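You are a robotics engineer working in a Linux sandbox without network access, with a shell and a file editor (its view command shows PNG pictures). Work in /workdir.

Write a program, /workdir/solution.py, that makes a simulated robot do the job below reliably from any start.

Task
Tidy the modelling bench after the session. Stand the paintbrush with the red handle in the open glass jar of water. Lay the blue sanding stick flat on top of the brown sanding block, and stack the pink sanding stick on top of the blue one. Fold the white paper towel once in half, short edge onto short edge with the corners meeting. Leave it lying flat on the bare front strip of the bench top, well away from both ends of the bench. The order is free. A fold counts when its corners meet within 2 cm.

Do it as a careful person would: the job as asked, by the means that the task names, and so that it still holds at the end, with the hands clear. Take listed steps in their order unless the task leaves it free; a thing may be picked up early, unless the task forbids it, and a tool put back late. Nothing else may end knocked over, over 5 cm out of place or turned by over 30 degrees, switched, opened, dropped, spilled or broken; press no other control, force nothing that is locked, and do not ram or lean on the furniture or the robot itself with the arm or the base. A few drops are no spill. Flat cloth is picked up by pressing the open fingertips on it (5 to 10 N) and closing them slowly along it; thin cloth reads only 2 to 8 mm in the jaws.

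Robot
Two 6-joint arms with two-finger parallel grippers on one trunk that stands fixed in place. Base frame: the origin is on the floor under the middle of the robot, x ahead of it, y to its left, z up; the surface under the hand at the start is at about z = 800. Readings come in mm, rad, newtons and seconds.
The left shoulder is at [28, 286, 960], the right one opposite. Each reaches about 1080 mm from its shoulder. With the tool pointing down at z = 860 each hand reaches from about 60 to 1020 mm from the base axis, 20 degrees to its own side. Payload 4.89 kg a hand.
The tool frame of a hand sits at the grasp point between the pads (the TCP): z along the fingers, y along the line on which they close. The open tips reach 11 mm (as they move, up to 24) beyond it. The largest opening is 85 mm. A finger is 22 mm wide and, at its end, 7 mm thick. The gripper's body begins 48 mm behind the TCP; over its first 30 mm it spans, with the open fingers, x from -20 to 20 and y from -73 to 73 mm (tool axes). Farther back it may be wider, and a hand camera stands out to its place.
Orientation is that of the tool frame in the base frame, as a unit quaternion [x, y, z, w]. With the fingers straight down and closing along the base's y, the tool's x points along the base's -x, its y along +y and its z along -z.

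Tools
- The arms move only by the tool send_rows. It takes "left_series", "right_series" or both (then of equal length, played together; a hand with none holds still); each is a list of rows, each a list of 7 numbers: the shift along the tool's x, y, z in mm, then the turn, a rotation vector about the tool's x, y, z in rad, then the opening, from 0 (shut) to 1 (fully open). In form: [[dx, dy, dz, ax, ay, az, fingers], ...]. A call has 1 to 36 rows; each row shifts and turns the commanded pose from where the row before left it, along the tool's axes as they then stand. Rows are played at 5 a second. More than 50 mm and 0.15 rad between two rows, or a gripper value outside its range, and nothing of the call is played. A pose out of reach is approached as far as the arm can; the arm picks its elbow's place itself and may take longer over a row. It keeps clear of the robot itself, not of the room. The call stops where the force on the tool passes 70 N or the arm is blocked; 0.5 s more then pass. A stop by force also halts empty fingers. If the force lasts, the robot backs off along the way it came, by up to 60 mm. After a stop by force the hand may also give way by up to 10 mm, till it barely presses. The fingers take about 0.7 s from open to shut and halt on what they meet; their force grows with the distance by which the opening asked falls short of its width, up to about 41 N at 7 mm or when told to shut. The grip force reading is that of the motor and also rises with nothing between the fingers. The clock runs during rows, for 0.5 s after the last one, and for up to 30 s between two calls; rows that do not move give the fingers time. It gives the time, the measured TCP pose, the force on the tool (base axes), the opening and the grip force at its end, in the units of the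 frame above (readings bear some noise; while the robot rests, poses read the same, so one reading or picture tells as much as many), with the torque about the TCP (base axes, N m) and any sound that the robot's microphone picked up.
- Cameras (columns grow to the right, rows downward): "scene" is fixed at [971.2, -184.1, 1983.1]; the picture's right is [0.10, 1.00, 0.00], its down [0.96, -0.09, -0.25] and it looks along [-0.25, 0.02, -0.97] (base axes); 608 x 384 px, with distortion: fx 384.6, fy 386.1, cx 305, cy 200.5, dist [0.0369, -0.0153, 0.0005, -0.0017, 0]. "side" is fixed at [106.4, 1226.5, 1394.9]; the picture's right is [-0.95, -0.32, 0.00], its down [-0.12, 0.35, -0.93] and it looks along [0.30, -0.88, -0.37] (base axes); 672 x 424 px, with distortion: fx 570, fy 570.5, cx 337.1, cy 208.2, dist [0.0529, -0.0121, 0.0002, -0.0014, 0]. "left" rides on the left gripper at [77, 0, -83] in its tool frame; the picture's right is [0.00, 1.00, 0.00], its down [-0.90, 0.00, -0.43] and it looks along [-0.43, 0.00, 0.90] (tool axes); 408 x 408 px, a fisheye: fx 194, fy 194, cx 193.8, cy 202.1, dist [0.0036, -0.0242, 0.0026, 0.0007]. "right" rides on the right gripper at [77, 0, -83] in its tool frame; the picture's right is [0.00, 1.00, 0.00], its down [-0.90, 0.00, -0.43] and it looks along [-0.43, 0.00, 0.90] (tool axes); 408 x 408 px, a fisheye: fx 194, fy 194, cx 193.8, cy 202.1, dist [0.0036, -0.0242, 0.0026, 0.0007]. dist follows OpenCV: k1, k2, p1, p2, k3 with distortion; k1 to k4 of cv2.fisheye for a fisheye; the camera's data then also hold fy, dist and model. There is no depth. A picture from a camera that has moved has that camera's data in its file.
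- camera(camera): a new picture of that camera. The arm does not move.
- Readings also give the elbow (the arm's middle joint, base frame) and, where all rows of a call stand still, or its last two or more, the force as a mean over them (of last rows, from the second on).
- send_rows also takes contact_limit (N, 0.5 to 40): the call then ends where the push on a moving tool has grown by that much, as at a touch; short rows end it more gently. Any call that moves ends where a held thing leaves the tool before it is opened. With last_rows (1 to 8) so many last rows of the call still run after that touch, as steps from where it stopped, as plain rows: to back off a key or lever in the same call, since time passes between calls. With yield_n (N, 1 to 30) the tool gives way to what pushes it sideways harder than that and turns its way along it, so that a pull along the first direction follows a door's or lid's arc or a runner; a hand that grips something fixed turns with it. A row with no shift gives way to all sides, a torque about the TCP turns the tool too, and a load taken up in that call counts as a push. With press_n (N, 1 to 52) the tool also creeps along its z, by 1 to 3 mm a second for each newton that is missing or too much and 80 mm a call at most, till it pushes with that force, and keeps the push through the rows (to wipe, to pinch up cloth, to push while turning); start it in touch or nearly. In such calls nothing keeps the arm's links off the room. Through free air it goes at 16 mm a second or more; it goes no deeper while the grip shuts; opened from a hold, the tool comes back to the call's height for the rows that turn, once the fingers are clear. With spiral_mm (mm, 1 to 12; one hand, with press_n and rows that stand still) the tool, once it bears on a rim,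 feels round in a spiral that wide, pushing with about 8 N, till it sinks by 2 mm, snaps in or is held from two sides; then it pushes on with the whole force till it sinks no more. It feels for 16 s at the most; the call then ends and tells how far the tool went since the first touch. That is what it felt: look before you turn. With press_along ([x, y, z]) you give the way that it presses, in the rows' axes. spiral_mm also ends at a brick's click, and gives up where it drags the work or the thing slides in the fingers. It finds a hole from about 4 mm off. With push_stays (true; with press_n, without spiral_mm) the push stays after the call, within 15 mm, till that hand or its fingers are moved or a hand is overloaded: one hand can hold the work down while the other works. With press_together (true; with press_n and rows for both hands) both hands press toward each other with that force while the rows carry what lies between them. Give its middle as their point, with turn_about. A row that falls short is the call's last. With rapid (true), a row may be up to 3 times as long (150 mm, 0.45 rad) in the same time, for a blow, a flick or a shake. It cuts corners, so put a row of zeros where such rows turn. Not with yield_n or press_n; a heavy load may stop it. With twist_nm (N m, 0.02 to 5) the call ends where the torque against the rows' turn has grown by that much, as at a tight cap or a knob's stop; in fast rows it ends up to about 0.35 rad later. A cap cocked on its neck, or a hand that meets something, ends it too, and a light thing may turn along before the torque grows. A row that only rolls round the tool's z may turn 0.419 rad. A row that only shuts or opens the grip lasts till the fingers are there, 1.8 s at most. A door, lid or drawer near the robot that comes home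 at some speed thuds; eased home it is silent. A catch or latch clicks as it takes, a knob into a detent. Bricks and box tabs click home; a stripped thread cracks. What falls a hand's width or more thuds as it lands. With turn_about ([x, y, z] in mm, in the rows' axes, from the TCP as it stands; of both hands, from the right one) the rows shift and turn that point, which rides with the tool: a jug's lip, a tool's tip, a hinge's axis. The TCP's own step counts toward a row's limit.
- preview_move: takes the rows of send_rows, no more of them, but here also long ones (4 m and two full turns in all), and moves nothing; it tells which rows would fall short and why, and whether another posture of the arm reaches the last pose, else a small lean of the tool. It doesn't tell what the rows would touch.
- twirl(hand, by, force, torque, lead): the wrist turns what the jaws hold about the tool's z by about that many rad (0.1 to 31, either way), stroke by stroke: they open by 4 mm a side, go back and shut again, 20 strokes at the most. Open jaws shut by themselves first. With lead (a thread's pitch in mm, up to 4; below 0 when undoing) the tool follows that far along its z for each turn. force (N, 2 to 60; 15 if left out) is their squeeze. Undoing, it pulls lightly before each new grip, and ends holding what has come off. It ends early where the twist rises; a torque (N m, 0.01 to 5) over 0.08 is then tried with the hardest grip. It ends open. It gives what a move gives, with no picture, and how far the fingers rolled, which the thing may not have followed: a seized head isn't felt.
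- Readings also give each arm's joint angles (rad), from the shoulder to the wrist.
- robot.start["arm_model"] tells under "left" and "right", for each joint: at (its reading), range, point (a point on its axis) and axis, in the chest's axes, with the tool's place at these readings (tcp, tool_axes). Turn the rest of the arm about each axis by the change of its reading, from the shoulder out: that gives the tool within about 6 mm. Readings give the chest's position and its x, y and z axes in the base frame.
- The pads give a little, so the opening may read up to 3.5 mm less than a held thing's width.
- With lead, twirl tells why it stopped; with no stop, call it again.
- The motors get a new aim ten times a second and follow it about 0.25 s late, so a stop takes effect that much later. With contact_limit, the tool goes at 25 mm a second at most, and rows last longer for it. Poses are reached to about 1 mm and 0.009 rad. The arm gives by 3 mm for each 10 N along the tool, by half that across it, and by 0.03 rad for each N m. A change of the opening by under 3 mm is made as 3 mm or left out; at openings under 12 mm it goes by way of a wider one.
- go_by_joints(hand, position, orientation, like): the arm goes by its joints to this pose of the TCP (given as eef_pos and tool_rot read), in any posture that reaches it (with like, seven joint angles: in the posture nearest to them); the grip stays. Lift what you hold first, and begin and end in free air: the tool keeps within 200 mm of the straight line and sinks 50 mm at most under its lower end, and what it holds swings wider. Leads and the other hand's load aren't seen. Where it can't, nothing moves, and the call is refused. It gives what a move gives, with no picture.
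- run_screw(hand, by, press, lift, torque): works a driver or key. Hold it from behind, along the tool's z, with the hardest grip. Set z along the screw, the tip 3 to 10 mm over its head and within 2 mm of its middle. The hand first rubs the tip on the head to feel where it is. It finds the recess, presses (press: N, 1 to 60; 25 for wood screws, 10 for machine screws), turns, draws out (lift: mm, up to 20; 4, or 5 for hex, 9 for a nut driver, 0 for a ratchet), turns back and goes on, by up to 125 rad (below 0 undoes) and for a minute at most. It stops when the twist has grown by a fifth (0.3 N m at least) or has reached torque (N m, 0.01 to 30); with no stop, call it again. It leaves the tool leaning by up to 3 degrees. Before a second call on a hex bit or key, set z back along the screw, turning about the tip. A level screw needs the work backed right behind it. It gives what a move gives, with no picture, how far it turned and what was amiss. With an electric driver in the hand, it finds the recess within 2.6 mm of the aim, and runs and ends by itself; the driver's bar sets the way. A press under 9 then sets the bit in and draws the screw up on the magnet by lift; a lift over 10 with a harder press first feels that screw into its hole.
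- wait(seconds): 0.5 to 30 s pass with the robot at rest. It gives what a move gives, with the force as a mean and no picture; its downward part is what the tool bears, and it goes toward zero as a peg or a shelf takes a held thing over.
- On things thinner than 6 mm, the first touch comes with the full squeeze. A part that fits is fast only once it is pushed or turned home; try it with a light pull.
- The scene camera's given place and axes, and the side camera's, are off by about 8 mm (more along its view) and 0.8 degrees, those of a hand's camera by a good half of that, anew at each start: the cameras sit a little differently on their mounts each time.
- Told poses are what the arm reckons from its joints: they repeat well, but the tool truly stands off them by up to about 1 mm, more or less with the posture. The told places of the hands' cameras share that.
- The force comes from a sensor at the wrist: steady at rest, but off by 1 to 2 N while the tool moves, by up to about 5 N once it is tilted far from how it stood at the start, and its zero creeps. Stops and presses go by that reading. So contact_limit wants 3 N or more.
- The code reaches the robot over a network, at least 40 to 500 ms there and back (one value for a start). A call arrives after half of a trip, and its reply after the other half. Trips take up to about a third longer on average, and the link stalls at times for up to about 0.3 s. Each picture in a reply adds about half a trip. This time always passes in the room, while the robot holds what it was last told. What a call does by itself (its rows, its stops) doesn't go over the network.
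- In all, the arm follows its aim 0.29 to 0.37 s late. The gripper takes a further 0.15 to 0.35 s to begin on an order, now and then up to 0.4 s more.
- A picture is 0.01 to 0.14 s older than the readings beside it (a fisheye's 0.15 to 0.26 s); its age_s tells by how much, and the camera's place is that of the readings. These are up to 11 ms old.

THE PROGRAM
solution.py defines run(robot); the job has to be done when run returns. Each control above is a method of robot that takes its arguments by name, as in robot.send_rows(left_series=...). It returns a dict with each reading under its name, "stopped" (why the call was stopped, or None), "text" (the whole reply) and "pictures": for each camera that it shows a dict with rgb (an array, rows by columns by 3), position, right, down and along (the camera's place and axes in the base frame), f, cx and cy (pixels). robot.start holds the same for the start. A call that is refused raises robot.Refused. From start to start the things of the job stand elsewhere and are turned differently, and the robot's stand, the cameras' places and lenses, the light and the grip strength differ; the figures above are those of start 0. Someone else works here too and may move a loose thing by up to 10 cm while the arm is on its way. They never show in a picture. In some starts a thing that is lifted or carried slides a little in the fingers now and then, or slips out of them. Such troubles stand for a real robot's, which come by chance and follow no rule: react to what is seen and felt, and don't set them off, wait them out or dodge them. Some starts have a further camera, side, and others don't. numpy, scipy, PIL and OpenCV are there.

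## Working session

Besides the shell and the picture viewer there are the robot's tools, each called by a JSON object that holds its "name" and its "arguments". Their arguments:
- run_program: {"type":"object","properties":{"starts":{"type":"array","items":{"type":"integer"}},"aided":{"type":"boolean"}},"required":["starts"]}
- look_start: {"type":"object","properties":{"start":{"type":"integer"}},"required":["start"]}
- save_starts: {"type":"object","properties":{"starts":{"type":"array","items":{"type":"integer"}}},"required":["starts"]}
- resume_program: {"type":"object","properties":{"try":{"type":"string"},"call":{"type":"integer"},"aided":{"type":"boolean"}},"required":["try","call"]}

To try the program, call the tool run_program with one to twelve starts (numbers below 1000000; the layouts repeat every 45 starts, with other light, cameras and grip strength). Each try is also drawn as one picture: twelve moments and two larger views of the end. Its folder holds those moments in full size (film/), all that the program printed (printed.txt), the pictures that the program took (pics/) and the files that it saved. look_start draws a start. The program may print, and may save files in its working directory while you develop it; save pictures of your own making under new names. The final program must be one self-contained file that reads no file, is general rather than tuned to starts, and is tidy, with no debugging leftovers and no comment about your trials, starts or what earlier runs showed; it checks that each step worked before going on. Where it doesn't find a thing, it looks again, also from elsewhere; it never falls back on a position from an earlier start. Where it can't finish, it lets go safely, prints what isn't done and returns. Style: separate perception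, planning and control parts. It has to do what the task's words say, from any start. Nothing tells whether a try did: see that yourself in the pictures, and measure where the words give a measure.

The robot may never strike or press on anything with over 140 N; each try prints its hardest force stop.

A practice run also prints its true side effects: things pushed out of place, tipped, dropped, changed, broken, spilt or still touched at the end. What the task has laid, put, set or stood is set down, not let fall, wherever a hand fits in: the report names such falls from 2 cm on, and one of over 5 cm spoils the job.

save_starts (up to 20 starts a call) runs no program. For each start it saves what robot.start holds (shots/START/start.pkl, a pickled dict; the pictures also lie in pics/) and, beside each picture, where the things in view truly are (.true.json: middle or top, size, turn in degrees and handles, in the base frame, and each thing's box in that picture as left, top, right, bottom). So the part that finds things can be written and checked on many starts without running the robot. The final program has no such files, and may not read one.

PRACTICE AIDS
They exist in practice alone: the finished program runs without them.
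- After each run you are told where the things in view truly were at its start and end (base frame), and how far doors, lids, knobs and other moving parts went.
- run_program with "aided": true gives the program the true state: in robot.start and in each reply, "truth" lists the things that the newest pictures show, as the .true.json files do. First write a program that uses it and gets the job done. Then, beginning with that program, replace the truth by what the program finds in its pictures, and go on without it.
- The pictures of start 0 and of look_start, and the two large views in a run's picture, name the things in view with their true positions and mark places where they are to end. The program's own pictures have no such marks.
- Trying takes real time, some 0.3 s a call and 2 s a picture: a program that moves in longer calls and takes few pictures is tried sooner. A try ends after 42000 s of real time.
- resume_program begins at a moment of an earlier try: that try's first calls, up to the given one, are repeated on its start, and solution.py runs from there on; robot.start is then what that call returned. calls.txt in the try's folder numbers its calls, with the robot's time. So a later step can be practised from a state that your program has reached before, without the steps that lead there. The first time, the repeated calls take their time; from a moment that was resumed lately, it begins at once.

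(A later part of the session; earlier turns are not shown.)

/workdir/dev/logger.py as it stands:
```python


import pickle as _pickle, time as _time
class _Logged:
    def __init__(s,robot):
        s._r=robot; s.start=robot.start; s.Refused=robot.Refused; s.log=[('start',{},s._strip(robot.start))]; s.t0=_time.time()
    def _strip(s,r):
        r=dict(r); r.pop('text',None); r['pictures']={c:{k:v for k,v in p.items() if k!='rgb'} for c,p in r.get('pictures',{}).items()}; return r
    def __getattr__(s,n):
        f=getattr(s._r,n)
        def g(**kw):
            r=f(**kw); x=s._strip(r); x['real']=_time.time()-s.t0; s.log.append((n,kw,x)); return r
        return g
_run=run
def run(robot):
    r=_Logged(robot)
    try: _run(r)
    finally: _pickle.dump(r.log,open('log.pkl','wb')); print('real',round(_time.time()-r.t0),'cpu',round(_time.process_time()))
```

```bash
cd /workdir && wc -l src/* && cat dev/build.sh
```

```text
  143 src/a_common.py
  109 src/b_eyes.py
  209 src/b_shapes.py
   88 src/b_view.py
  147 src/c_kin.py
  334 src/c_plan.py
  106 src/d_control.py
  384 src/e_job.py
 1520 total
# build.sh [dev]: final solution, or with the logging wrapper
cd /workdir; cat src/a_common.py src/b_view.py src/b_shapes.py src/b_eyes.py src/c_kin.py src/c_plan.py src/d_control.py src/e_job.py > solution.py
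[ "$1" = dev ] && cat dev/logger.py >> solution.py; python -c "import ast;ast.parse(open('/workdir/solution.py').read())"
```

```bash
cd /workdir && cat src/a_common.py src/e_job.py
```

```text
"""Tidies the modelling bench: stacks the sanding sticks, folds the towel, stands the brush in the jar.

Lengths are in mm, angles in rad. A "frame" is a 4 x 4 pose in the robot's base frame.
Parts: 1 dimensions and geometry, 2 perception, 3 planning, 4 control, 5 the job.
"""
import itertools
from contextlib import suppress

import cv2
import numpy as np
from scipy import ndimage
from scipy.spatial.transform import Rotation, Slerp

# ======================================================================================
# 1. Dimensions and geometry
# ======================================================================================

HANDS = ("left", "right")
UP = np.array([0.0, 0.0, 1.0])
BENCH_Z = 800.0

# Length, width and height. A thing's frame lies in the middle of its underside, x along it.
MAT = (331.0, 484.0, 2.0)
BLOCK = (110.0, 62.0, 30.0)
STICK = (140.0, 19.0, 8.0)
TOWEL = (278.0, 155.0, 1.0)
JAR_RADIUS, JAR_HEIGHT, JAR_FLOOR = 30.0, 74.0, 3.0
# The brush's frame lies in the tip of the bristles; its handle runs along -x.
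BRUSH_LENGTH, BRUSH_RADIUS = 187.0, 4.0

# The bench's frame lies in the middle of its bare front strip and is found from the cutting mat.
MAT_ON_BENCH = (328.0, 51.0, 0.0)
BENCH_AREA = ((-170.0, 500.0), (-760.0, 760.0))  # where loose things are looked for
STRIP_HALF = (130.0, 600.0)
KEEP_OUT = [  # boxes in the bench's frame: lowest corner, highest corner
    ((245, -1000, 0), (700, -465, 360)),    # spray booth
    ((440, -190, 435), (700, 60, 540)),     # panel lamp
    ((270, 490, 370), (470, 700, 600)),     # desk lamp
    ((-180, -900, 0), (60, -760, 110)),     # vice
    ((505, -470, 0), (700, 900, 130)),      # bottles and paint rack
    ((385, 395, 0), (470, 480, 175)),       # water bottle
    ((245, 600, 0), (400, 760, 100)),       # paint shaker
]
STAND = [((-90, -550, 700), (190, 550, 800)), ((-95, -40, 800), (-15, 40, 2000))]  # base frame

FULL_OPENING = 85.0
FINGER_HALF_WIDTH = 11.0


def frame(position=(0, 0, 0), rotation=None):
    result = np.eye(4)
    result[:3, 3] = position
    if rotation is not None:
        result[:3, :3] = rotation
    return result


def turn(rotation_vector):
    return Rotation.from_rotvec(rotation_vector).as_matrix()


def level_frame(x, y, z, yaw=0.0):
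    return frame((x, y, z), turn(UP * yaw))


def shifted(pose, shift):
    return frame(pose[:3, 3] + shift, pose[:3, :3])


def raised(pose, height):
    return shifted(pose, UP * height)


def apply(pose, points):
    return np.asarray(points, float) @ pose[:3, :3].T + pose[:3, 3]


def inverse(pose):
    return frame(-pose[:3, :3].T @ pose[:3, 3], pose[:3, :3].T)


def yaw_of(pose):
    return np.arctan2(pose[1, 0], pose[0, 0])


def wrap(angle, period=2 * np.pi):
    return (angle + period / 2) % period - period / 2


def unit(vector):
    return vector / (np.linalg.norm(vector, axis=-1, keepdims=True) + 1e-12)


def apart(a, b):
    """The level distance between two frames."""
    return float(np.linalg.norm(a[:2, 3] - b[:2, 3]))


def footprint(size, spacing=10.0):
    """Points that cover the underside of a thing."""
    xs, ys = (np.linspace(-side / 2, side / 2, int(side / spacing) + 2) for side in size[:2])
    return np.array([(x, y, 0.0) for x in xs for y in ys])


def box_distance(points, box):
    low, high = np.array(box, float)
    return np.linalg.norm(np.maximum(np.maximum(low - points, points - high), 0), axis=-1)


def tool_axes(yaw, lean=0.0):
    """Fingers down with the camera towards yaw; lean swings the fingertips the same way."""
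    return turn(UP * yaw) @ turn((0, -lean, 0)) @ np.diag([1.0, -1.0, -1.0])


def tip_reach(opening):
    """How far the fingertips stand beyond the TCP: they swing forward as the jaws shut."""
    link = 57.15
    return 24.0 - link + np.sqrt(link ** 2 - (opening / 2 - 5.0) ** 2)


def tool_at(tip, axes, opening=0.0):
    """The tool's frame that puts the point between the fingertips at tip."""
    return frame(np.asarray(tip, float) - axes[:, 2] * tip_reach(opening), axes)


def brush_in_jar(jar, heading, offset, height, slant):
    """The brush's frame when it slants towards heading, its tip offset from the jar's axis and at height."""
    around = turn(UP * heading)
    return frame(jar[:3, 3] + around @ (offset, 0, height), around @ turn((0, np.pi / 2 - slant, 0)))


class Trouble(Exception):
    """A step did not work; the job looks again and tries anew."""


class NoWay(Trouble):
    """The arms cannot get there."""


class Lost(Trouble):
    """A thing is nowhere on the bench."""


# ======================================================================================
# 5. The job
# ======================================================================================

THINGS = {"blue": "blue sanding stick", "pink": "pink sanding stick", "block": "sanding block",
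          "towel": "paper towel", "brush": "red brush", "jar": "jar"}
LOOKOUTS = [(0, y) for y in (-480, -220, 50, 320, 580)] + [(260, y) for y in (-280, 50, 380)]  # in the bench's frame
ATTEMPTS = 9


class Job:
    """Each step returns True once it has seen that its part of the job is done, and works on it otherwise."""

    def __init__(self, robot):
        self.planner = Planner(robot.start)
        self.hands = Hands(robot, self.planner)
        self.eyes = Eyes(robot)
        self.first_views = [self.eyes.view(camera, picture, robot.start) for camera, picture in robot.start["pictures"].items()]
        self.seen = {}        # the things' frames, as long as they can be trusted
        self.last_seen = {}   # where to begin looking for a thing again
        self.touched = set()  # things that a setback may have moved
        self.holding = None   # hand, thing and grasp
        self.setbacks = 0

    # ---- knowing where things are

    def look(self, *cameras):
        return [self.eyes.look(camera, self.hands.state) for camera in cameras]

    def note(self, name, pose):
        if pose is None:
            self.seen.pop(name, None)
            return
        self.seen[name], self.last_seen[name] = pose, apply(pose, SHAPES[name].middle)
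        if name == "jar":
            self.planner.jar = pose
        if name == "brush":
            self.planner.brush_in_jar = stands(pose)

    def survey(self):
        """Finds the bench, calibrates the hands' cameras on the mat and looks for all things."""
        planner, hands, eyes = self.planner, self.hands, self.eyes
        if self.setbacks:
            ahead = 450 + 50 * (self.setbacks % 3)
            hands.travel({hand: frame((ahead, planner.arms[hand].side * 250, BENCH_Z + 330), tool_axes(np.pi, 0.3)) for hand in HANDS})
            self.first_views = self.look("scene", *HANDS)
        planner.bench = eyes.rough_bench(self.first_views)
        if planner.bench is None:
            raise Trouble("the cutting mat is not in view")
        views = {hand: [] for hand in HANDS}
        for swing, x, height in ((0.2, 190, 230), (2.1, 160, 160), (-1.7, 160, 160)):
            hands.travel({hand: tool_at(apply(planner.bench, (x, MAT_ON_BENCH[1] + side * 180, height)), tool_axes(np.pi - side * swing))
                          for hand, side in zip(HANDS, (1, -1))}, FULL_OPENING)
            for hand in HANDS:
                views[hand] += self.look(hand)
        eyes.calibrate(views, planner.bench)
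        planner.bench = eyes.bench
        hands.travel({hand: planner.viewpoint(hand, apply(planner.bench, (0, y, 0)), 250) for hand, y in zip(HANDS, (380, -330))})
        views = views["left"] + views["right"] + self.look(*HANDS)
        for name in THINGS:
            self.note(name, eyes.search(name, views))
        return True

    def inspect(self, point):
        """Two views of a place, from the hand on its side."""
        hand = "left" if point[1] > self.planner.bench[1, 3] + 60 else "right"
        self.hands.make_room(hand)
        views = []
        for swing in (0.8, -0.8):
            self.hands.travel({hand: self.planner.viewpoint(hand, point, 170, np.pi + swing)}, FULL_OPENING)
            views += self.look(hand)
        return views

    def where(self, name):
        """A thing's frame. If it is not known, the thing is looked for: where it was last, then all over the bench."""
        places = list(apply(self.planner.bench, np.c_[LOOKOUTS, np.zeros(len(LOOKOUTS))]))
        if name in self.last_seen:
            places = [self.last_seen[name]] + sorted(places, key=lambda place: np.linalg.norm(place - self.last_seen[name]))
        for _ in range(len(places) + 2):
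            if name in self.seen or not places:
                break
            place = places.pop(0)
            try:
                views = self.inspect(place)
            except NoWay:
                continue
            pose = self.eyes.standing_brush(views, self.seen["jar"]) if name == "brush" and "jar" in self.seen else None
            pose = self.eyes.search(name, views) if pose is None else pose
            if pose is not None:
                middle = apply(pose, SHAPES[name].middle)
                if np.linalg.norm((middle - place)[:2]) < 150:
                    self.note(name, pose)
                else:
                    places.insert(0, middle)
        if name not in self.seen:
            raise Lost(f"the {THINGS[name]} cannot be found")
        return self.seen[name]

    def confirm(self, name, views):
        """Refines a thing's frame from close by; it must be where it was thought to be."""
        before = self.seen[name]
        pose = self.eyes.track(name, views, before)
        self.note(name, pose)
        if pose is None or shift_between(before, pose) > 18:
            self.touched.add(name)
            raise Trouble(f"the {THINGS[name]} is not where it was")
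        return pose

    def others(self, name):
        """Points that cover all known things but this one."""
        return np.concatenate([top_points(other, pose) for other, pose in self.seen.items() if other != name] + [np.zeros((0, 3))])

    def relays(self, name):
        return self.planner.relays(HANDLINGS[name], -1 if name == "brush" else 1, self.others(name))

    # ---- taking up and laying down

    def take(self, name, finish, relays):
        """Picks a thing up so that finish can be done. Returns the hand, or None if it only got as far as a relay."""
        handling, hands = HANDLINGS[name], self.hands
        hand, approach, grasp, relay = self.planner.errand(
            handling, self.where(name), self.others(name), finish, relays, min(self.setbacks, 4) / 2)
        self.touched.add(name)
        hands.make_room(hand)
        hands.travel({hand: raised(self.seen[name] @ approach, 75)}, handling.opening + 10)
        hands.line({hand: raised(self.confirm(name, self.look(hand)) @ approach, 20)}, opening=handling.opening)
        thing = self.confirm(name, self.look(hand))
        self.reach_down(hand, handling, thing @ approach)
        hands.grip([hand], handling.squeeze, 3)
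        if not self.grips(hand, name):
            raise Trouble(f"the fingers missed the {THINGS[name]}")
        self.holding = hand, name, shifted(grasp, UP * (inverse(thing) @ hands.pose(hand) - approach)[2, 3])
        self.note(name, None)
        hands.line({hand: raised(hands.pose(hand), 30)}, step=12)
        self.check_grasp()
        if relay is None:
            return hand
        self.lay_down(relay)
        return None

    def reach_down(self, hand, handling, goal):
        """Brings the open fingers to goal; its height is taken from a touch on what the thing lies on."""
        hands = self.hands
        # Shutting, the fingertips swing forward, so they have to begin this much above the touch.
        rise = (tip_reach(handling.opening) - tip_reach(handling.width)) * goal[2, 2] + handling.spare
        hands.line({hand: raised(goal, 16)})
        touched = hands.feel(hand, raised(goal, -rise - 4), step=3.5)
        error = hands.pose(hand)[2, 3] + rise - goal[2, 3]
        if error > 5:
            raise Trouble("a finger came down on something")
        hands.line({hand: raised(hands.pose(hand), rise - (0 if touched else error))})

    def grips(self, hand, name):
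        handling = HANDLINGS[name]
        return handling.squeeze + 0.8 < self.hands.width(hand) < handling.width + 4

    def check_grasp(self, view=None):
        """Makes sure that the thing is still in the fingers, and returns how it lies there now."""
        hand, name, grasp = self.holding
        grasp = self.eyes.held(name, view or self.look(hand)[0], grasp) if self.grips(hand, name) else None
        if grasp is None:
            raise Trouble(f"the {THINGS[name]} is not safely in the fingers")
        self.holding = hand, name, grasp
        return grasp

    def lay_down(self, place):
        hand, name, grasp = self.holding
        self.hands.travel({hand: raised(place @ grasp, 25)}, load=HANDLINGS[name].load(grasp))
        self.check_grasp()
        self.release(place)

    def release(self, place):
        """Lowers the held thing until it bears on place, lets go and looks how it lies."""
        hands, (hand, name, grasp) = self.hands, self.holding
        goal = place @ grasp
        hands.line({hand: raised(goal, 14)}, step=10)
        if not hands.feel(hand, raised(goal, -9)):
            raise Trouble(f"nothing bears the {THINGS[name]}")
        if hands.pose(hand)[2, 3] > goal[2, 3] + 3:
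            # It has touched with one end only; a firmer push turns it flat in the fingers.
            hands.feel(hand, raised(goal, -1), 6.0)
        hands.grip([hand], HANDLINGS[name].width + 15)
        self.holding = None
        self.last_seen[name] = place[:3, 3]
        hands.line({hand: raised(hands.pose(hand), 70)}, opening=60)
        self.note(name, self.eyes.track(name, self.look(hand), place))

    def move_aside(self, name):
        """Lays a thing on a free place of the front strip."""
        relays = self.relays(name)

        def finish(hand, grasps):
            return self.planner.best_place(hand, HANDLINGS[name], grasps, relays)

        hand = self.take(name, lambda hand, grasps: finish(hand, grasps)[0], [])
        self.lay_down(finish(hand, [self.holding[2]])[1][0])

    # ---- the sticks

    def stack_sticks(self):
        block, pink = self.where("block"), self.where("pink")
        if "blue" not in self.seen and rests_on(pink, block, BLOCK[2] + STICK[2], 35, 20):
            return True  # only the blue stick, hidden under it, can hold the pink one at this height
        blue = self.where("blue")
        if rests_on(blue, block, BLOCK[2], 22, 14):
            if stacked(pink, blue):
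                return True
            self.stack("pink", "blue", places_on_stick)
        elif apart(pink, block) < 110 or apart(pink, blue) < 60 and pink[2, 3] > blue[2, 3] + 2:
            self.move_aside("pink")
        else:
            self.stack("blue", "block", places_on_block)
        return False

    def stack(self, name, base, places_on):
        hands, planner = self.hands, self.planner

        def best_place(hand, grasps, near=None):
            places = [(cost, place) for cost, place in places_on(self.seen[base])
                      if near is None or abs(wrap(yaw_of(place) - yaw_of(near))) < 0.2]
            return planner.best_place(hand, STICK_HANDLING, grasps, places)

        hand = self.take(name, lambda hand, grasps: best_place(hand, grasps)[0], self.relays(name))
        if hand is None:
            return
        grasp = self.holding[2]
        place = best_place(hand, [grasp])[1][0]
        hands.travel({hand: planner.beside(hand, place @ grasp)}, load=STICK_HANDLING.load(grasp))
        view, = self.look(hand)
        grasp = self.check_grasp(view)
        self.touched |= {"block", "blue"}
        self.confirm(base, [view])
        place = best_place(hand, [grasp], place)[1][0]
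        hands.line({hand: raised(place @ grasp, 25)}, step=20)
        self.check_grasp()
        self.release(place)

    # ---- the towel

    def fold_towel(self):
        hands, planner = self.hands, self.planner
        if "towel" not in self.seen and "towel" in self.last_seen and self.towel_is_folded(self.inspect(self.last_seen["towel"])):
            return True
        towel = self.where("towel")
        for name in LONG_THINGS:
            if name in self.seen and np.all(np.abs(apply(inverse(towel), top_points(name, self.seen[name])))
                                            < np.array((*TOWEL[:2], 40)) / 2, 1).any():
                self.move_aside(name)
                return False
        self.touched.add("towel")
        aim = frame((PINCH_AIM, 0, 0))
        hands.travel(towel_grips(towel @ aim, 130), PINCH_OPENING)
        crease = self.confirm("towel", self.look(*HANDS)) @ aim
        hands.line(towel_grips(crease, 60, PINCH_OPENING))
        if shift_between(crease, self.confirm("towel", self.look(*HANDS)) @ aim) > 5:
            return False
        hands.line(towel_grips(crease, 8, PINCH_OPENING), step=12)
        hands.pinch()
        self.check_pinch()
        self.note("towel", None)
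        place = self.fold_place = level_frame(planner.bench[0, 3], crease[1, 3], BENCH_Z, yaw_of(crease))
        paths = fold_paths(place)
        hands.line({hand: raised(hands.pose(hand), paths[hand][0][2, 3] - hands.pose(hand)[2, 3]) for hand in HANDS}, step=17)
        self.check_pinch()
        hands.line({hand: path[0] for hand, path in paths.items()}, step=17)
        hands.follow({hand: in_rows(path, 8) for hand, path in paths.items()})
        hands.grip(HANDS, 14)
        hands.line({hand: shifted(path[-1], place[:3, :3] @ (30, 0, 22)) for hand, path in paths.items()}, step=10)
        hands.line(towel_grips(place, 130), step=35, opening=70)
        return self.towel_is_folded(self.look(*HANDS))

    def check_pinch(self):
        if min(self.hands.width(hand) for hand in HANDS) < 0.5:
            raise Trouble("a hand has no hold on the towel")

    def towel_is_folded(self, views):
        place = getattr(self, "fold_place", None)
        towel = None if place is None else self.eyes.folded_towel(views, place)
        if towel is not None:
            self.last_seen["towel"] = towel[:3, 3]
        return towel is not None

    # ---- the brush

    def stand_brush(self):
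        hands, planner = self.hands, self.planner
        self.where("jar")
        if stands(self.where("brush")):
            return True
        hand = self.take("brush", lambda hand, grasps: planner.dip_heading(hand, grasps)[0], self.relays("brush"))
        if hand is None:
            return False
        heading = planner.dip_heading(hand, [self.holding[2]])[1][0]

        def stage(index):
            return brush_in_jar(planner.jar, heading, *DIP_STAGES[index]) @ self.holding[2]

        hands.travel({hand: stage(0)}, load=BRUSH_HANDLING.load(self.holding[2]))
        self.check_grasp()
        hands.line({hand: stage(1)})
        view, = self.look(hand)
        self.check_grasp(view)
        self.confirm("jar", [view])
        self.touched.add("jar")
        self.last_seen["brush"] = planner.jar[:3, 3]
        hands.line({hand: stage(1)})
        for index in (2, 3):
            if hands.feel(hand, stage(index), step=5):
                raise Trouble("the brush has met the jar's side")
        if not hands.feel(hand, stage(4)):
            hands.feel_down(hand, 9, 3.0)
        hands.grip([hand], 20, 2)
        self.holding, planner.brush_in_jar = None, True
        hands.withdraw(hand, 70)
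        self.note("brush", self.eyes.standing_brush(self.look(hand), planner.jar))
        return "brush" in self.seen

    # ---- setbacks

    def work(self, step):
        """Repeats a step until it is done; tells whether it is."""
        self.setbacks = 0
        for _ in range(ATTEMPTS):
            self.touched = set()
            try:
                if step():
                    return True
            except Lost as lost:
                print(lost)
                return False
            except Trouble as trouble:
                print("Setback:", trouble)
                self.setbacks += 1
                self.recover()
        return False

    def recover(self):
        """Empties the hands, lifts them, and forgets where the things are that may have moved."""
        for name in self.touched:
            self.note(name, None)
        if self.holding is not None:
            hand, name, _ = self.holding
            self.last_seen[name] = self.hands.pose(hand)[:3, 3]
            for rescue in (self.lay_aside, self.lay_below):
                if self.holding is not None and self.grips(hand, name):
                    with suppress(Trouble):
                        rescue()
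            self.holding = None
        for hand in HANDS:
            with suppress(Trouble):
                if self.hands.width(hand) < 25:
                    self.hands.grip([hand], 35)
                if self.hands.pose(hand)[2, 3] < BENCH_Z + 150:
                    self.hands.withdraw(hand, 60)

    def lay_aside(self):
        hand, name, grasp = self.holding
        cost, place = self.planner.best_place(hand, HANDLINGS[name], [grasp], self.relays(name))
        if np.isfinite(cost[0]):
            self.hands.travel({hand: raised(place[0] @ grasp, 25)}, load=HANDLINGS[name].load(grasp))
            self.release(place[0])

    def lay_below(self):
        """The last resort: the held thing is lowered until it touches, wherever that is."""
        hand = self.holding[0]
        self.hands.feel(hand, raised(self.hands.pose(hand), BENCH_Z + 15 - self.hands.pose(hand)[2, 3]), step=5)


def run(robot):
    job = Job(robot)
    steps = {"stacking the sanding sticks on the block": job.stack_sticks,
             "folding the paper towel": job.fold_towel,
             "standing the red brush in the jar": job.stand_brush}
    undone = list(steps)
    if job.work(job.survey):
        for step in steps.values():
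            job.work(step)
        # Later steps, or someone else, may have disturbed earlier ones: everything is looked at afresh.
        job.seen.clear()
        undone = [title for title, step in steps.items() if not job.work(step)]
    for hand in HANDS:
        with suppress(Trouble):
            job.hands.travel({hand: job.planner.home(hand)}, FULL_OPENING)
    print("Not done: " + "; ".join(undone) if undone else "The bench is tidy.")
```

```bash
cd /workdir && cat src/c_plan.py src/d_control.py
```

```text
def other_hand(hand):
    return HANDS[1 - HANDS.index(hand)]


def backed_off(pose, distance):
    return shifted(pose, -pose[:3, 2] * distance)


class Handling:
    """How a long, thin thing is taken from the bench. A grasp is the tool's frame in the thing's frame."""

    def __init__(self, width, opening, squeeze, ends, floor, spare, choices):
        self.width, self.opening, self.squeeze, self.floor, self.spare = width, opening, squeeze, floor, spare
        self.spine = np.array([(x, 0, floor + 4) for x in np.linspace(*ends, 9)])
        self.costs = np.array([choice[0] for choice in choices])
        # The jaws may come down askew; shutting, they line the thing up.
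        self.approaches = np.array([self.grasp(x, yaw + skew, lean) for _, x, yaw, skew, lean in choices])
        self.grasps = np.array([self.grasp(x, yaw, lean) for _, x, yaw, _, lean in choices])

    def grasp(self, x, yaw, lean):
        """The fingertips' lowest corners stay just above what the thing lies on."""
        height = self.floor + self.spare + FINGER_HALF_WIDTH * abs(np.sin(lean))
        return tool_at((x, 0, height), tool_axes(yaw, lean), self.width)

    def load(self, grasp):
        """Spheres in the tool's frame that cover the held thing."""
        return np.c_[apply(inverse(grasp), self.spine), np.full(len(self.spine), 10.0)]

    def crowding(self, thing, others):
        """For each approach, a cost if an open finger would come down on one of the other things' points."""
        others = others[others[:, 2] > thing[2, 3] + self.floor + 0.5]
        tips = np.array([(x, side * (self.opening / 2 + 4), tip_reach(self.opening), 0) for x in (-7, 7) for side in (-1, 1)])
        tips = placed_spheres(thing @ self.approaches, tips)
        gaps = np.linalg.norm(tips[:, :, None, :2] - others[:, :2], axis=-1).min((1, 2), initial=99)
        return np.clip(14 - gaps, 0, 8) * 0.6


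# Leaning the tool along a stick lengthens the arm's reach.
STICK_HANDLING = Handling(STICK[1], 44.0, 11.0, (-STICK[0] / 2, STICK[0] / 2), 0.0, 1.0, [
    (abs(lean) * (4 if lean > 0 else 6) + abs(x) / 20, x, yaw, 0, lean)
    for yaw in (0, np.pi) for lean in (0, 0.15, 0.3, 0.45, -0.15, -0.3) for x in (0, 15, -15, 30, -30)])
# The brush is held behind its middle, the camera towards the bristles.
BRUSH_HANDLING = Handling(6.0, 26.0, 3.5, (-BRUSH_LENGTH, 0), -BRUSH_RADIUS, 0.1, [
    (abs(lean - 0.3) * 3 + min(abs(x + 110) / 12, 2) + abs(skew) * 6, x, 0, skew, lean)
    for lean in (0.3, 0, 0.5, -0.3) for x in (-110, -120, -132, -90, -60) for skew in (0, 0.2, -0.2)])
HANDLINGS = {"blue": STICK_HANDLING, "pink": STICK_HANDLING, "brush": BRUSH_HANDLING}
RELAY_COST = 2.5
SAFE_HEIGHT = 95.0
# The brush on its way into the jar: its tip's offset from the jar's axis, its tip's height, and its slant.
DIP_STAGES = [(0, JAR_HEIGHT + 35, 0.33), (0, JAR_HEIGHT + 13, 0.33), (0, JAR_HEIGHT - 5, 0.33), (12, 22, 0.36), (14, JAR_FLOOR + 3, 0.38)]


def top_points(name, pose):
    """Points that cover a thing's upper face."""
    if name == "brush":
        return apply(pose, [(x, 0, BRUSH_RADIUS) for x in np.linspace(-BRUSH_LENGTH, 0, 30)])
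    size = {"block": BLOCK, "towel": TOWEL, "jar": (100, 100, JAR_HEIGHT)}.get(name, STICK)
    return apply(pose, footprint(size, 7.0) + UP * size[2])


def rests_on(stick, base, height, along, across):
    """Whether a stick lies level at this height above the frame base, within along and across of its middle."""
    x, y, z = (inverse(base) @ stick)[:3, 3]
    return abs(stick[2, 2]) > np.cos(0.1) and abs(z - height) < 4 and abs(x) < along and abs(y) < across


def stacked(upper, lower):
    """Whether one stick lies squarely on the other."""
    return rests_on(upper, lower, STICK[2], 18, 5) and abs(wrap(yaw_of(upper) - yaw_of(lower), np.pi)) < 0.12


def stands(brush):
    return brush[2, 0] < -0.6


def shift_between(a, b):
    """How far a hand's width of a thing has gone from one frame to the other."""
    return apart(a, b) + 60 * abs(wrap(yaw_of(a) - yaw_of(b)))


def places_on_block(block):
    """(cost, frame) for a stick on the middle of the block, best along it."""
    top = raised(block, BLOCK[2])
    return [(abs(np.sin(yaw)) * 2, top @ level_frame(0, 0, 0, yaw)) for yaw in np.arange(24) * np.pi / 12]


def places_on_stick(stick):
    return [(0.0, raised(stick, STICK[2]) @ level_frame(0, 0, 0, yaw)) for yaw in (0, np.pi)]


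PINCH_OPENING = 52.0
PINCH_INSET = 16.0   # from the towel's long edges
PINCH_AIM = -3.5     # along the towel: the half that ends on top loses less length in the fold


def towel_grips(crease, height, opening=0.0, lean=0.0):
    """Each hand's pose with its fingertips above the frame crease, closing along its x, the camera outward."""
    poses = {}
    for hand, side in zip(HANDS, (1, -1)):
        axes = turn((0, lean, 0)) @ tool_axes(side * np.pi / 2)
        poses[hand] = crease @ tool_at((0, side * (TOWEL[1] / 2 - PINCH_INSET), height), axes, opening)
    return poses


def fold_paths(place):
    """Each hand's path that lays the towel, hanging by its middle, down as a folded sheet around place."""
    hang = (TOWEL[0] - PINCH_OPENING) / 2 + 15
    grips = [towel_grips(place @ frame((130 * share - 86, 0, 0)), hang + (8 - hang) * share, lean=0.7 * share)
             for share in PATH_SHARES]
    return {hand: np.array([grip[hand] for grip in grips]) for hand in HANDS}


class Planner:
    """Chooses grasps, places and routes that the arms can reach and that keep clear of the room."""

    def __init__(self, start):
        chest = np.array(start["chest position"])
        self.arms = {hand: Arm(hand, start["arm_model"][hand], chest) for hand in HANDS}
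        self.bench = None
        self.jar = None
        self.brush_in_jar = False
        self.random = np.random.default_rng(0)

    def home(self, hand):
        """Where a hand waits, clear of the other arm's work."""
        side = self.arms[hand].side
        return frame((400, side * 520, BENCH_Z + 270), tool_axes(np.pi + side * 0.3))

    # ---- room to move

    def can_follow(self, hand, track):
        """Whether the arm reaches the end of a track without having to wind its wrist round."""
        joints, slack, _ = self.arms[hand].solve(track)
        return slack[-1] > 0.025 and np.abs(np.diff(joints[:, 5])).max(initial=0) < 1.0

    def clearance(self, hand, poses, opening, load=None, other=None):
        """For each pose, how far arm and load stay from everything; far below zero if it is out of reach."""
        poses = np.asarray(poses)
        arm = self.arms[hand]
        result = np.full(len(poses), -1000.0)
        reached = arm.solve(poses)[1] > 0.01
        if not reached.any():
            return result
        wrist, forearm, rest = arm.spheres(poses[reached], opening)
        bulky = wrist[:, wrist[0, :, 3] > 12]
        if load is not None:
            wrist = np.concatenate([wrist, placed_spheres(poses[reached], load)], 1)
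        moving = np.concatenate([wrist, forearm], 1)
        gaps = [(self.room_distance(moving[..., :3]) - moving[..., 3]).min(1),
                (bulky[..., 2] - bulky[..., 3]).min(1) - BENCH_Z + 10, sphere_gap(wrist, rest)]
        if other is not None:
            others = other[reached] if other.ndim == 3 else other[None]
            their_arm = np.concatenate(self.arms[other_hand(hand)].spheres(others, FULL_OPENING), 1)
            gaps.append(sphere_gap(moving[:, moving[0, :, 3] > 9], their_arm[:, their_arm[0, :, 3] > 12]) - 10)
        result[reached] = np.minimum.reduce(gaps)
        return result

    def room_distance(self, points):
        distances = [box_distance(points, box) for box in STAND]
        if self.bench is not None:
            on_bench = apply(inverse(self.bench), points)
            distances += [box_distance(on_bench, box) for box in KEEP_OUT]
        if self.jar is not None:
            off = points - self.jar[:3, 3]
            beside = np.linalg.norm(off[..., :2], axis=-1)
            # The jar's place is known better than the furniture's, so it needs less margin.
            distances.append(np.hypot(np.maximum(beside - JAR_RADIUS, 0), np.maximum(off[..., 2] - JAR_HEIGHT, 0)) + 6)
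            if self.brush_in_jar:
                distances.append(np.hypot(np.maximum(beside - 90, 0), np.maximum(off[..., 2] - BRUSH_LENGTH, 0)))
        return np.minimum.reduce(distances)

    def penalty(self, hand, poses, opening):
        """For each pose, a cost of working there: nothing where there is room, endless where there is none."""
        poses = np.asarray(poses)
        flat = poses.reshape(-1, 4, 4)
        gap = self.clearance(hand, flat, opening, other=self.home(other_hand(hand)))
        joints, slack, _ = self.arms[hand].solve(flat)
        cost = np.maximum(0, 30 - gap) / 10 + np.maximum(0, 0.2 - slack) * 6 + np.maximum(0, 0.65 - joints[:, 2]) * 5
        return np.where((gap < 10) | (slack < 0.05) | (joints[:, 2] < 0.38), np.inf, cost).reshape(poses.shape[:-2])

    def visit_penalty(self, hand, poses, opening):
        """The penalty for coming down to each pose from above."""
        above = np.array(poses)
        above[..., 2, 3] += 75
        return np.maximum(self.penalty(hand, poses, opening), self.penalty(hand, above, opening))

    def routes(self, starts, goals, opening, load=None):
        """Moves, each with the rows of one hand or both, that take the hands to their goals."""
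        if len(goals) == 2:
            together = {hand: self.route(hand, starts[hand], goals[hand], opening) for hand in HANDS}
            rows = np.arange(max(map(len, together.values())))
            left, right = (track[np.minimum(rows, len(track) - 1)] for track in together.values())
            if self.clearance("left", left, opening, other=right).min() > -5:
                return [together]
        for order in itertools.permutations(goals):
            poses, moves = dict(starts), []
            try:
                for hand in order:
                    moves.append({hand: self.route(hand, poses[hand], goals[hand], opening, load, poses[other_hand(hand)])})
                    poses[hand] = goals[hand]
                return moves
            except NoWay:
                continue
        raise NoWay("there is no free way for the " + " and the ".join(goals) + " hand")

    def route(self, hand, start, goal, opening, load=None, other=None):
        """The rows from start to goal: up to a safe height, across, and down."""
        step = 45.0 if load is None else 35.0
        ends = self.clearance(hand, [start, goal], opening, load, other)
        needed = min(12.0, ends[ends > -999].min(initial=15) - 3)
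        for across in self.crossings(hand, start, goal, opening, load):
            spin = self.arms[hand].solve(across)[0][:, 5]
            if np.abs(np.diff(spin)).max() > 1.0:
                continue
            legs = [blend(start, across[0]), across, blend(across[-1], goal)]
            if min(self.clearance(hand, leg, opening, load, other).min() for leg in legs) >= needed:
                moving = [leg for leg in legs if np.abs(leg - leg[0]).max() > 1e-3] or legs[:1]
                return np.concatenate([in_rows(leg, step) for leg in moving])
        raise NoWay(f"no free way for the {hand} hand")

    def crossings(self, hand, start, goal, opening, load):
        """Paths from above start to above goal, the best first. A load goes low over the bare strip if it can."""
        low_points = np.array([(0, 0, tip_reach(opening), 0)] if load is None else load)

        def lifted(path, extra, may_go_low=False):
            points = placed_spheres(path, low_points)[..., :3]
            floor = self.carrying_height(points) if may_go_low else SAFE_HEIGHT
            height = path[:, 2, 3] + np.maximum(BENCH_Z + floor + extra - points[..., 2], 0).max(1)
            height = ndimage.uniform_filter1d(ndimage.maximum_filter1d(height, 5, mode="nearest"), 5, mode="nearest")
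            return np.array([raised(pose, z - pose[2, 3]) for pose, z in zip(path, height)])

        def lane(x):
            return [np.r_[x, end[1:3, 3]] for end in (start, goal)]

        windings = (0, 1, -1)
        if load is not None and abs(start[1, 3] - goal[1, 3]) > 120:
            for x, winding in itertools.product((50, 0, 100), windings):
                yield lifted(blend(start, goal, lane(self.bench[0, 3] + x), winding), 0, True)
        for extra in (0, 55, 125):
            for winding in windings:
                yield lifted(blend(start, goal, (), winding), extra, load is not None)
            yield lifted(self.arms[hand].swing(start, goal), extra)
            for x, winding in itertools.product((480, 580), windings):
                yield lifted(blend(start, goal, lane(x), winding), extra)

    def carrying_height(self, points):
        """How high above the bench these points of a load have to be."""
        on_bench = apply(inverse(self.bench), points)
        heights = np.where(on_bench[..., 0] < STRIP_HALF[0] + 20, 35.0, 62.0)
        near_jar = self.jar is None or np.linalg.norm((points - self.jar[:3, 3])[..., :2], axis=-1) < 120
        return np.where(near_jar, SAFE_HEIGHT, heights)

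    def viewpoint(self, hand, point, height=220.0, yaw=np.pi):
        """A pose from which the hand's camera looks down on point, its fingers out of the way."""
        outward = unit((point - self.arms[hand].base) * (1, 1, 0))
        costs, poses = [], []
        for swing, lean, out in itertools.product(np.arange(-6, 6) * np.pi / 6, (0, 0.25, 0.5), (0, -60, 60, -120, -200)):
            camera_side = turn(UP * (yaw + swing))[:, 0]
            tip = np.r_[point[:2], BENCH_Z + height] + outward * out - camera_side * 25
            poses.append(tool_at(tip, tool_axes(yaw + swing, np.sign(camera_side @ outward) * lean)))
            costs.append(abs(swing) * 0.5 + lean * 2 + abs(out) / 60)
        costs = costs + self.penalty(hand, poses, FULL_OPENING)
        if not np.isfinite(costs.min()):
            raise NoWay(f"no place for the {hand} hand to look from")
        return poses[costs.argmin()]

    # ---- errands: taking a thing from where it lies to where it belongs

    def errand(self, handling, thing, others, finish, relays, setbacks):
        """(hand, approach, grasp, relay): the best way to take thing so that the errand can be finished.

        finish(hand, grasps) gives the cost of finishing with each grasp. Where it is better to lay the
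        thing down first, on one of the (cost, frame) relays, and to take it anew, relay is that frame.
        The more setbacks there have been, the more the choice varies.
        """
        def by_hand(cost):
            return np.array([cost(hand) for hand in HANDS])

        def taking(place):
            return by_hand(lambda hand: self.visit_penalty(hand, place @ handling.approaches, handling.opening)) + handling.costs

        take = taking(thing) + handling.crowding(thing, others) + self.random.random(len(handling.costs)) * setbacks
        onward = by_hand(lambda hand: finish(hand, handling.grasps))
        best, chosen = take + onward, None
        for cost, relay in sorted(relays, key=lambda option: option[0]):
            if take.min() + RELAY_COST + cost + (onward + handling.costs).min() >= best.min():
                break
            lay = by_hand(lambda hand: self.visit_penalty(hand, relay @ handling.grasps, handling.opening))
            total = take + lay + RELAY_COST + cost + (taking(relay) + onward).min()
            if total.min() < best.min():
                best, chosen = total, relay
        if not np.isfinite(best.min()):
            raise NoWay("no hand can take it there")
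        hand, index = np.unravel_index(best.argmin(), best.shape)
        return HANDS[hand], handling.approaches[index], handling.grasps[index], chosen

    def relays(self, handling, side, others):
        """(cost, frame) of free places on the front strip, on this side (1: left), to lay a thing down."""
        places = []
        middle = frame(-handling.spine.mean(0) * (1, 0, 0) - UP * handling.floor)
        for x, y, yaw in itertools.product((0, 50, -50), (170, 230, 290, 360), np.arange(8) * np.pi / 4):
            place = self.bench @ level_frame(x, 50 + side * y, 0, yaw) @ middle
            spine = apply(place, handling.spine)
            free = np.linalg.norm(spine[:, None, :2] - others[:, :2], axis=-1).min(initial=99) > 45
            if free and np.abs(apply(inverse(self.bench), spine)[:, 0]).max() < STRIP_HALF[0] - 8:
                places.append((abs(x) / 200 + (y - 170) / 200, place))
        return places

    def best_place(self, hand, handling, grasps, places):
        """For each grasp, the least cost of laying the thing on one of the (cost, frame) places, and that frame."""
        frames = np.array([place for _, place in places])
        costs = self.visit_penalty(hand, frames[None] @ np.asarray(grasps)[:, None], handling.opening)
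        costs = costs + [cost for cost, _ in places]
        return costs.min(1), frames[costs.argmin(1)]

    def beside(self, hand, goal):
        """A pose above goal and a little aside, from where the camera sees past the held stick."""
        back = -unit(goal[:3, 0] * (1, 1, 0))
        poses = [shifted(goal, goal[:3, 1] * aside + back * away + UP * 55) for away in (35, 0) for aside in (38, -38)]
        poses.append(raised(goal, 70))
        return poses[(self.penalty(hand, poses, STICK[1]) + (0, 0, 1, 1, 9)).argmin()]

    def dip_heading(self, hand, grasps):
        """For each grasp, the least cost of standing the brush in the jar, and the side to do it from."""
        towards_base = self.arms[hand].base - self.jar[:3, 3]
        swings = np.arange(-8, 8) * np.pi / 8
        headings = np.arctan2(towards_base[1], towards_base[0]) + swings
        distinct, index = np.unique(grasps, axis=0, return_inverse=True)
        stages = np.array([[brush_in_jar(self.jar, heading, *DIP_STAGES[k]) for k in (0, -1)] for heading in headings])
        costs = self.penalty(hand, stages[None] @ distinct[:, None, None], BRUSH_HANDLING.opening).max(2)
        costs = costs + np.abs(swings) * 0.3 + 3.0 * (hand == "left")
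        return costs.min(1)[index.ravel()], headings[costs.argmin(1)][index.ravel()]


# ======================================================================================
# 4. Control
# ======================================================================================

class Hands:
    """Moves the arms along tracks of tool frames and works the grippers."""

    def __init__(self, robot, planner):
        self.robot, self.planner = robot, planner
        self.state = robot.start
        self.asked = {hand: min(self.width(hand), FULL_OPENING) for hand in HANDS}

    def pose(self, hand):
        return tool_pose(self.state, hand)

    def width(self, hand):
        return self.state[hand + "_grip_width"]

    def play(self, tracks, openings=None, **options):
        """Plays a track for each given hand, together, while the openings change evenly. Tells why it stopped."""
        count = max(len(track) for track in tracks.values())
        grips = {hand: np.linspace(self.asked[hand], (openings or {}).get(hand, self.asked[hand]), count + 1)[1:]
                 for hand in tracks}
        for first in range(0, count, 36):
            rows = {hand + "_series": [] for hand in tracks}
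            for hand, track in tracks.items():
                before = self.pose(hand)
                for index in range(first, min(first + 36, count)):
                    after = track[min(index, len(track) - 1)]
                    self.asked[hand] = grips[hand][index]
                    rows[hand + "_series"].append(row_between(before, after, self.asked[hand]))
                    before = after
            try:
                self.state = self.robot.send_rows(**rows, **options)
            except self.robot.Refused as refusal:
                raise Trouble(f"a move was refused: {refusal}") from refusal
            if self.state["stopped"]:
                return self.state["stopped"]
        return None

    def follow(self, tracks, openings=None):
        """Plays tracks through free air and makes sure that the hands have arrived."""
        stopped = self.play(tracks, openings)
        if stopped:
            raise Trouble(stopped)
        for hand, track in tracks.items():
            if np.linalg.norm(self.pose(hand)[:3, 3] - track[-1][:3, 3]) > 8:
                raise Trouble(f"the {hand} hand fell short")

    def straight(self, hand, goal, step):
        track = glide(self.pose(hand), goal, step)
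        if not self.planner.can_follow(hand, track):
            raise NoWay(f"the {hand} hand cannot go straight there")
        return track

    def line(self, goals, step=25.0, opening=None):
        """Straight moves of one hand or both."""
        self.follow({hand: self.straight(hand, goal, step) for hand, goal in goals.items()},
                    None if opening is None else dict.fromkeys(goals, opening))

    def travel(self, goals, opening=None, load=None):
        """Takes hands to far poses over the things on the bench; load is what a single hand carries."""
        widest = max([opening or 0.0] + [self.width(hand) for hand in goals])
        for tracks in self.planner.routes({hand: self.pose(hand) for hand in HANDS}, goals, widest, load):
            self.follow(tracks, None if opening is None else dict.fromkeys(tracks, opening))

    def make_room(self, hand):
        """Sends the other hand home."""
        other = other_hand(hand)
        if apart(self.pose(other), self.planner.home(other)) > 30:
            self.travel({other: self.planner.home(other)})

    def grip(self, hands, opening, rows=1):
        self.follow({hand: [self.pose(hand)] * rows for hand in hands}, dict.fromkeys(hands, opening))

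    def pinch(self):
        """Both hands press their open fingertips on the cloth under them and shut them slowly."""
        for rows, opening in ((6, PINCH_OPENING), (12, 0.0)):
            tracks = {hand: [self.pose(hand) @ frame((0.025 * row * (opening == 0), 0, 0)) for row in range(1, rows + 1)]
                      for hand in HANDS}
            stopped = self.play(tracks, dict.fromkeys(HANDS, opening), press_n=8.0)
            if stopped:
                raise Trouble(stopped)

    def feel(self, hand, goal, force=3.5, step=2.5):
        """Goes slowly towards goal until the hand touches something; tells whether it did."""
        stopped = self.play({hand: self.straight(hand, goal, step)}, contact_limit=force)
        if stopped and "as much as was asked" not in stopped:
            raise Trouble(stopped)
        return bool(stopped)

    def feel_down(self, hand, depth, force=3.5):
        return self.feel(hand, raised(self.pose(hand), -depth), force)

    def withdraw(self, hand, opening):
        """Draws an empty hand out backwards from what it has let go, and lifts it."""
        self.line({hand: backed_off(self.pose(hand), 45)}, step=15)
        self.line({hand: raised(self.pose(hand), 45)}, opening=opening)


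def row_between(before, after, opening):
    step = inverse(before) @ after
    return [*map(float, step[:3, 3]), *map(float, Rotation.from_matrix(step[:3, :3]).as_rotvec()),
            float(np.clip(opening / FULL_OPENING, 0, 1))]
```

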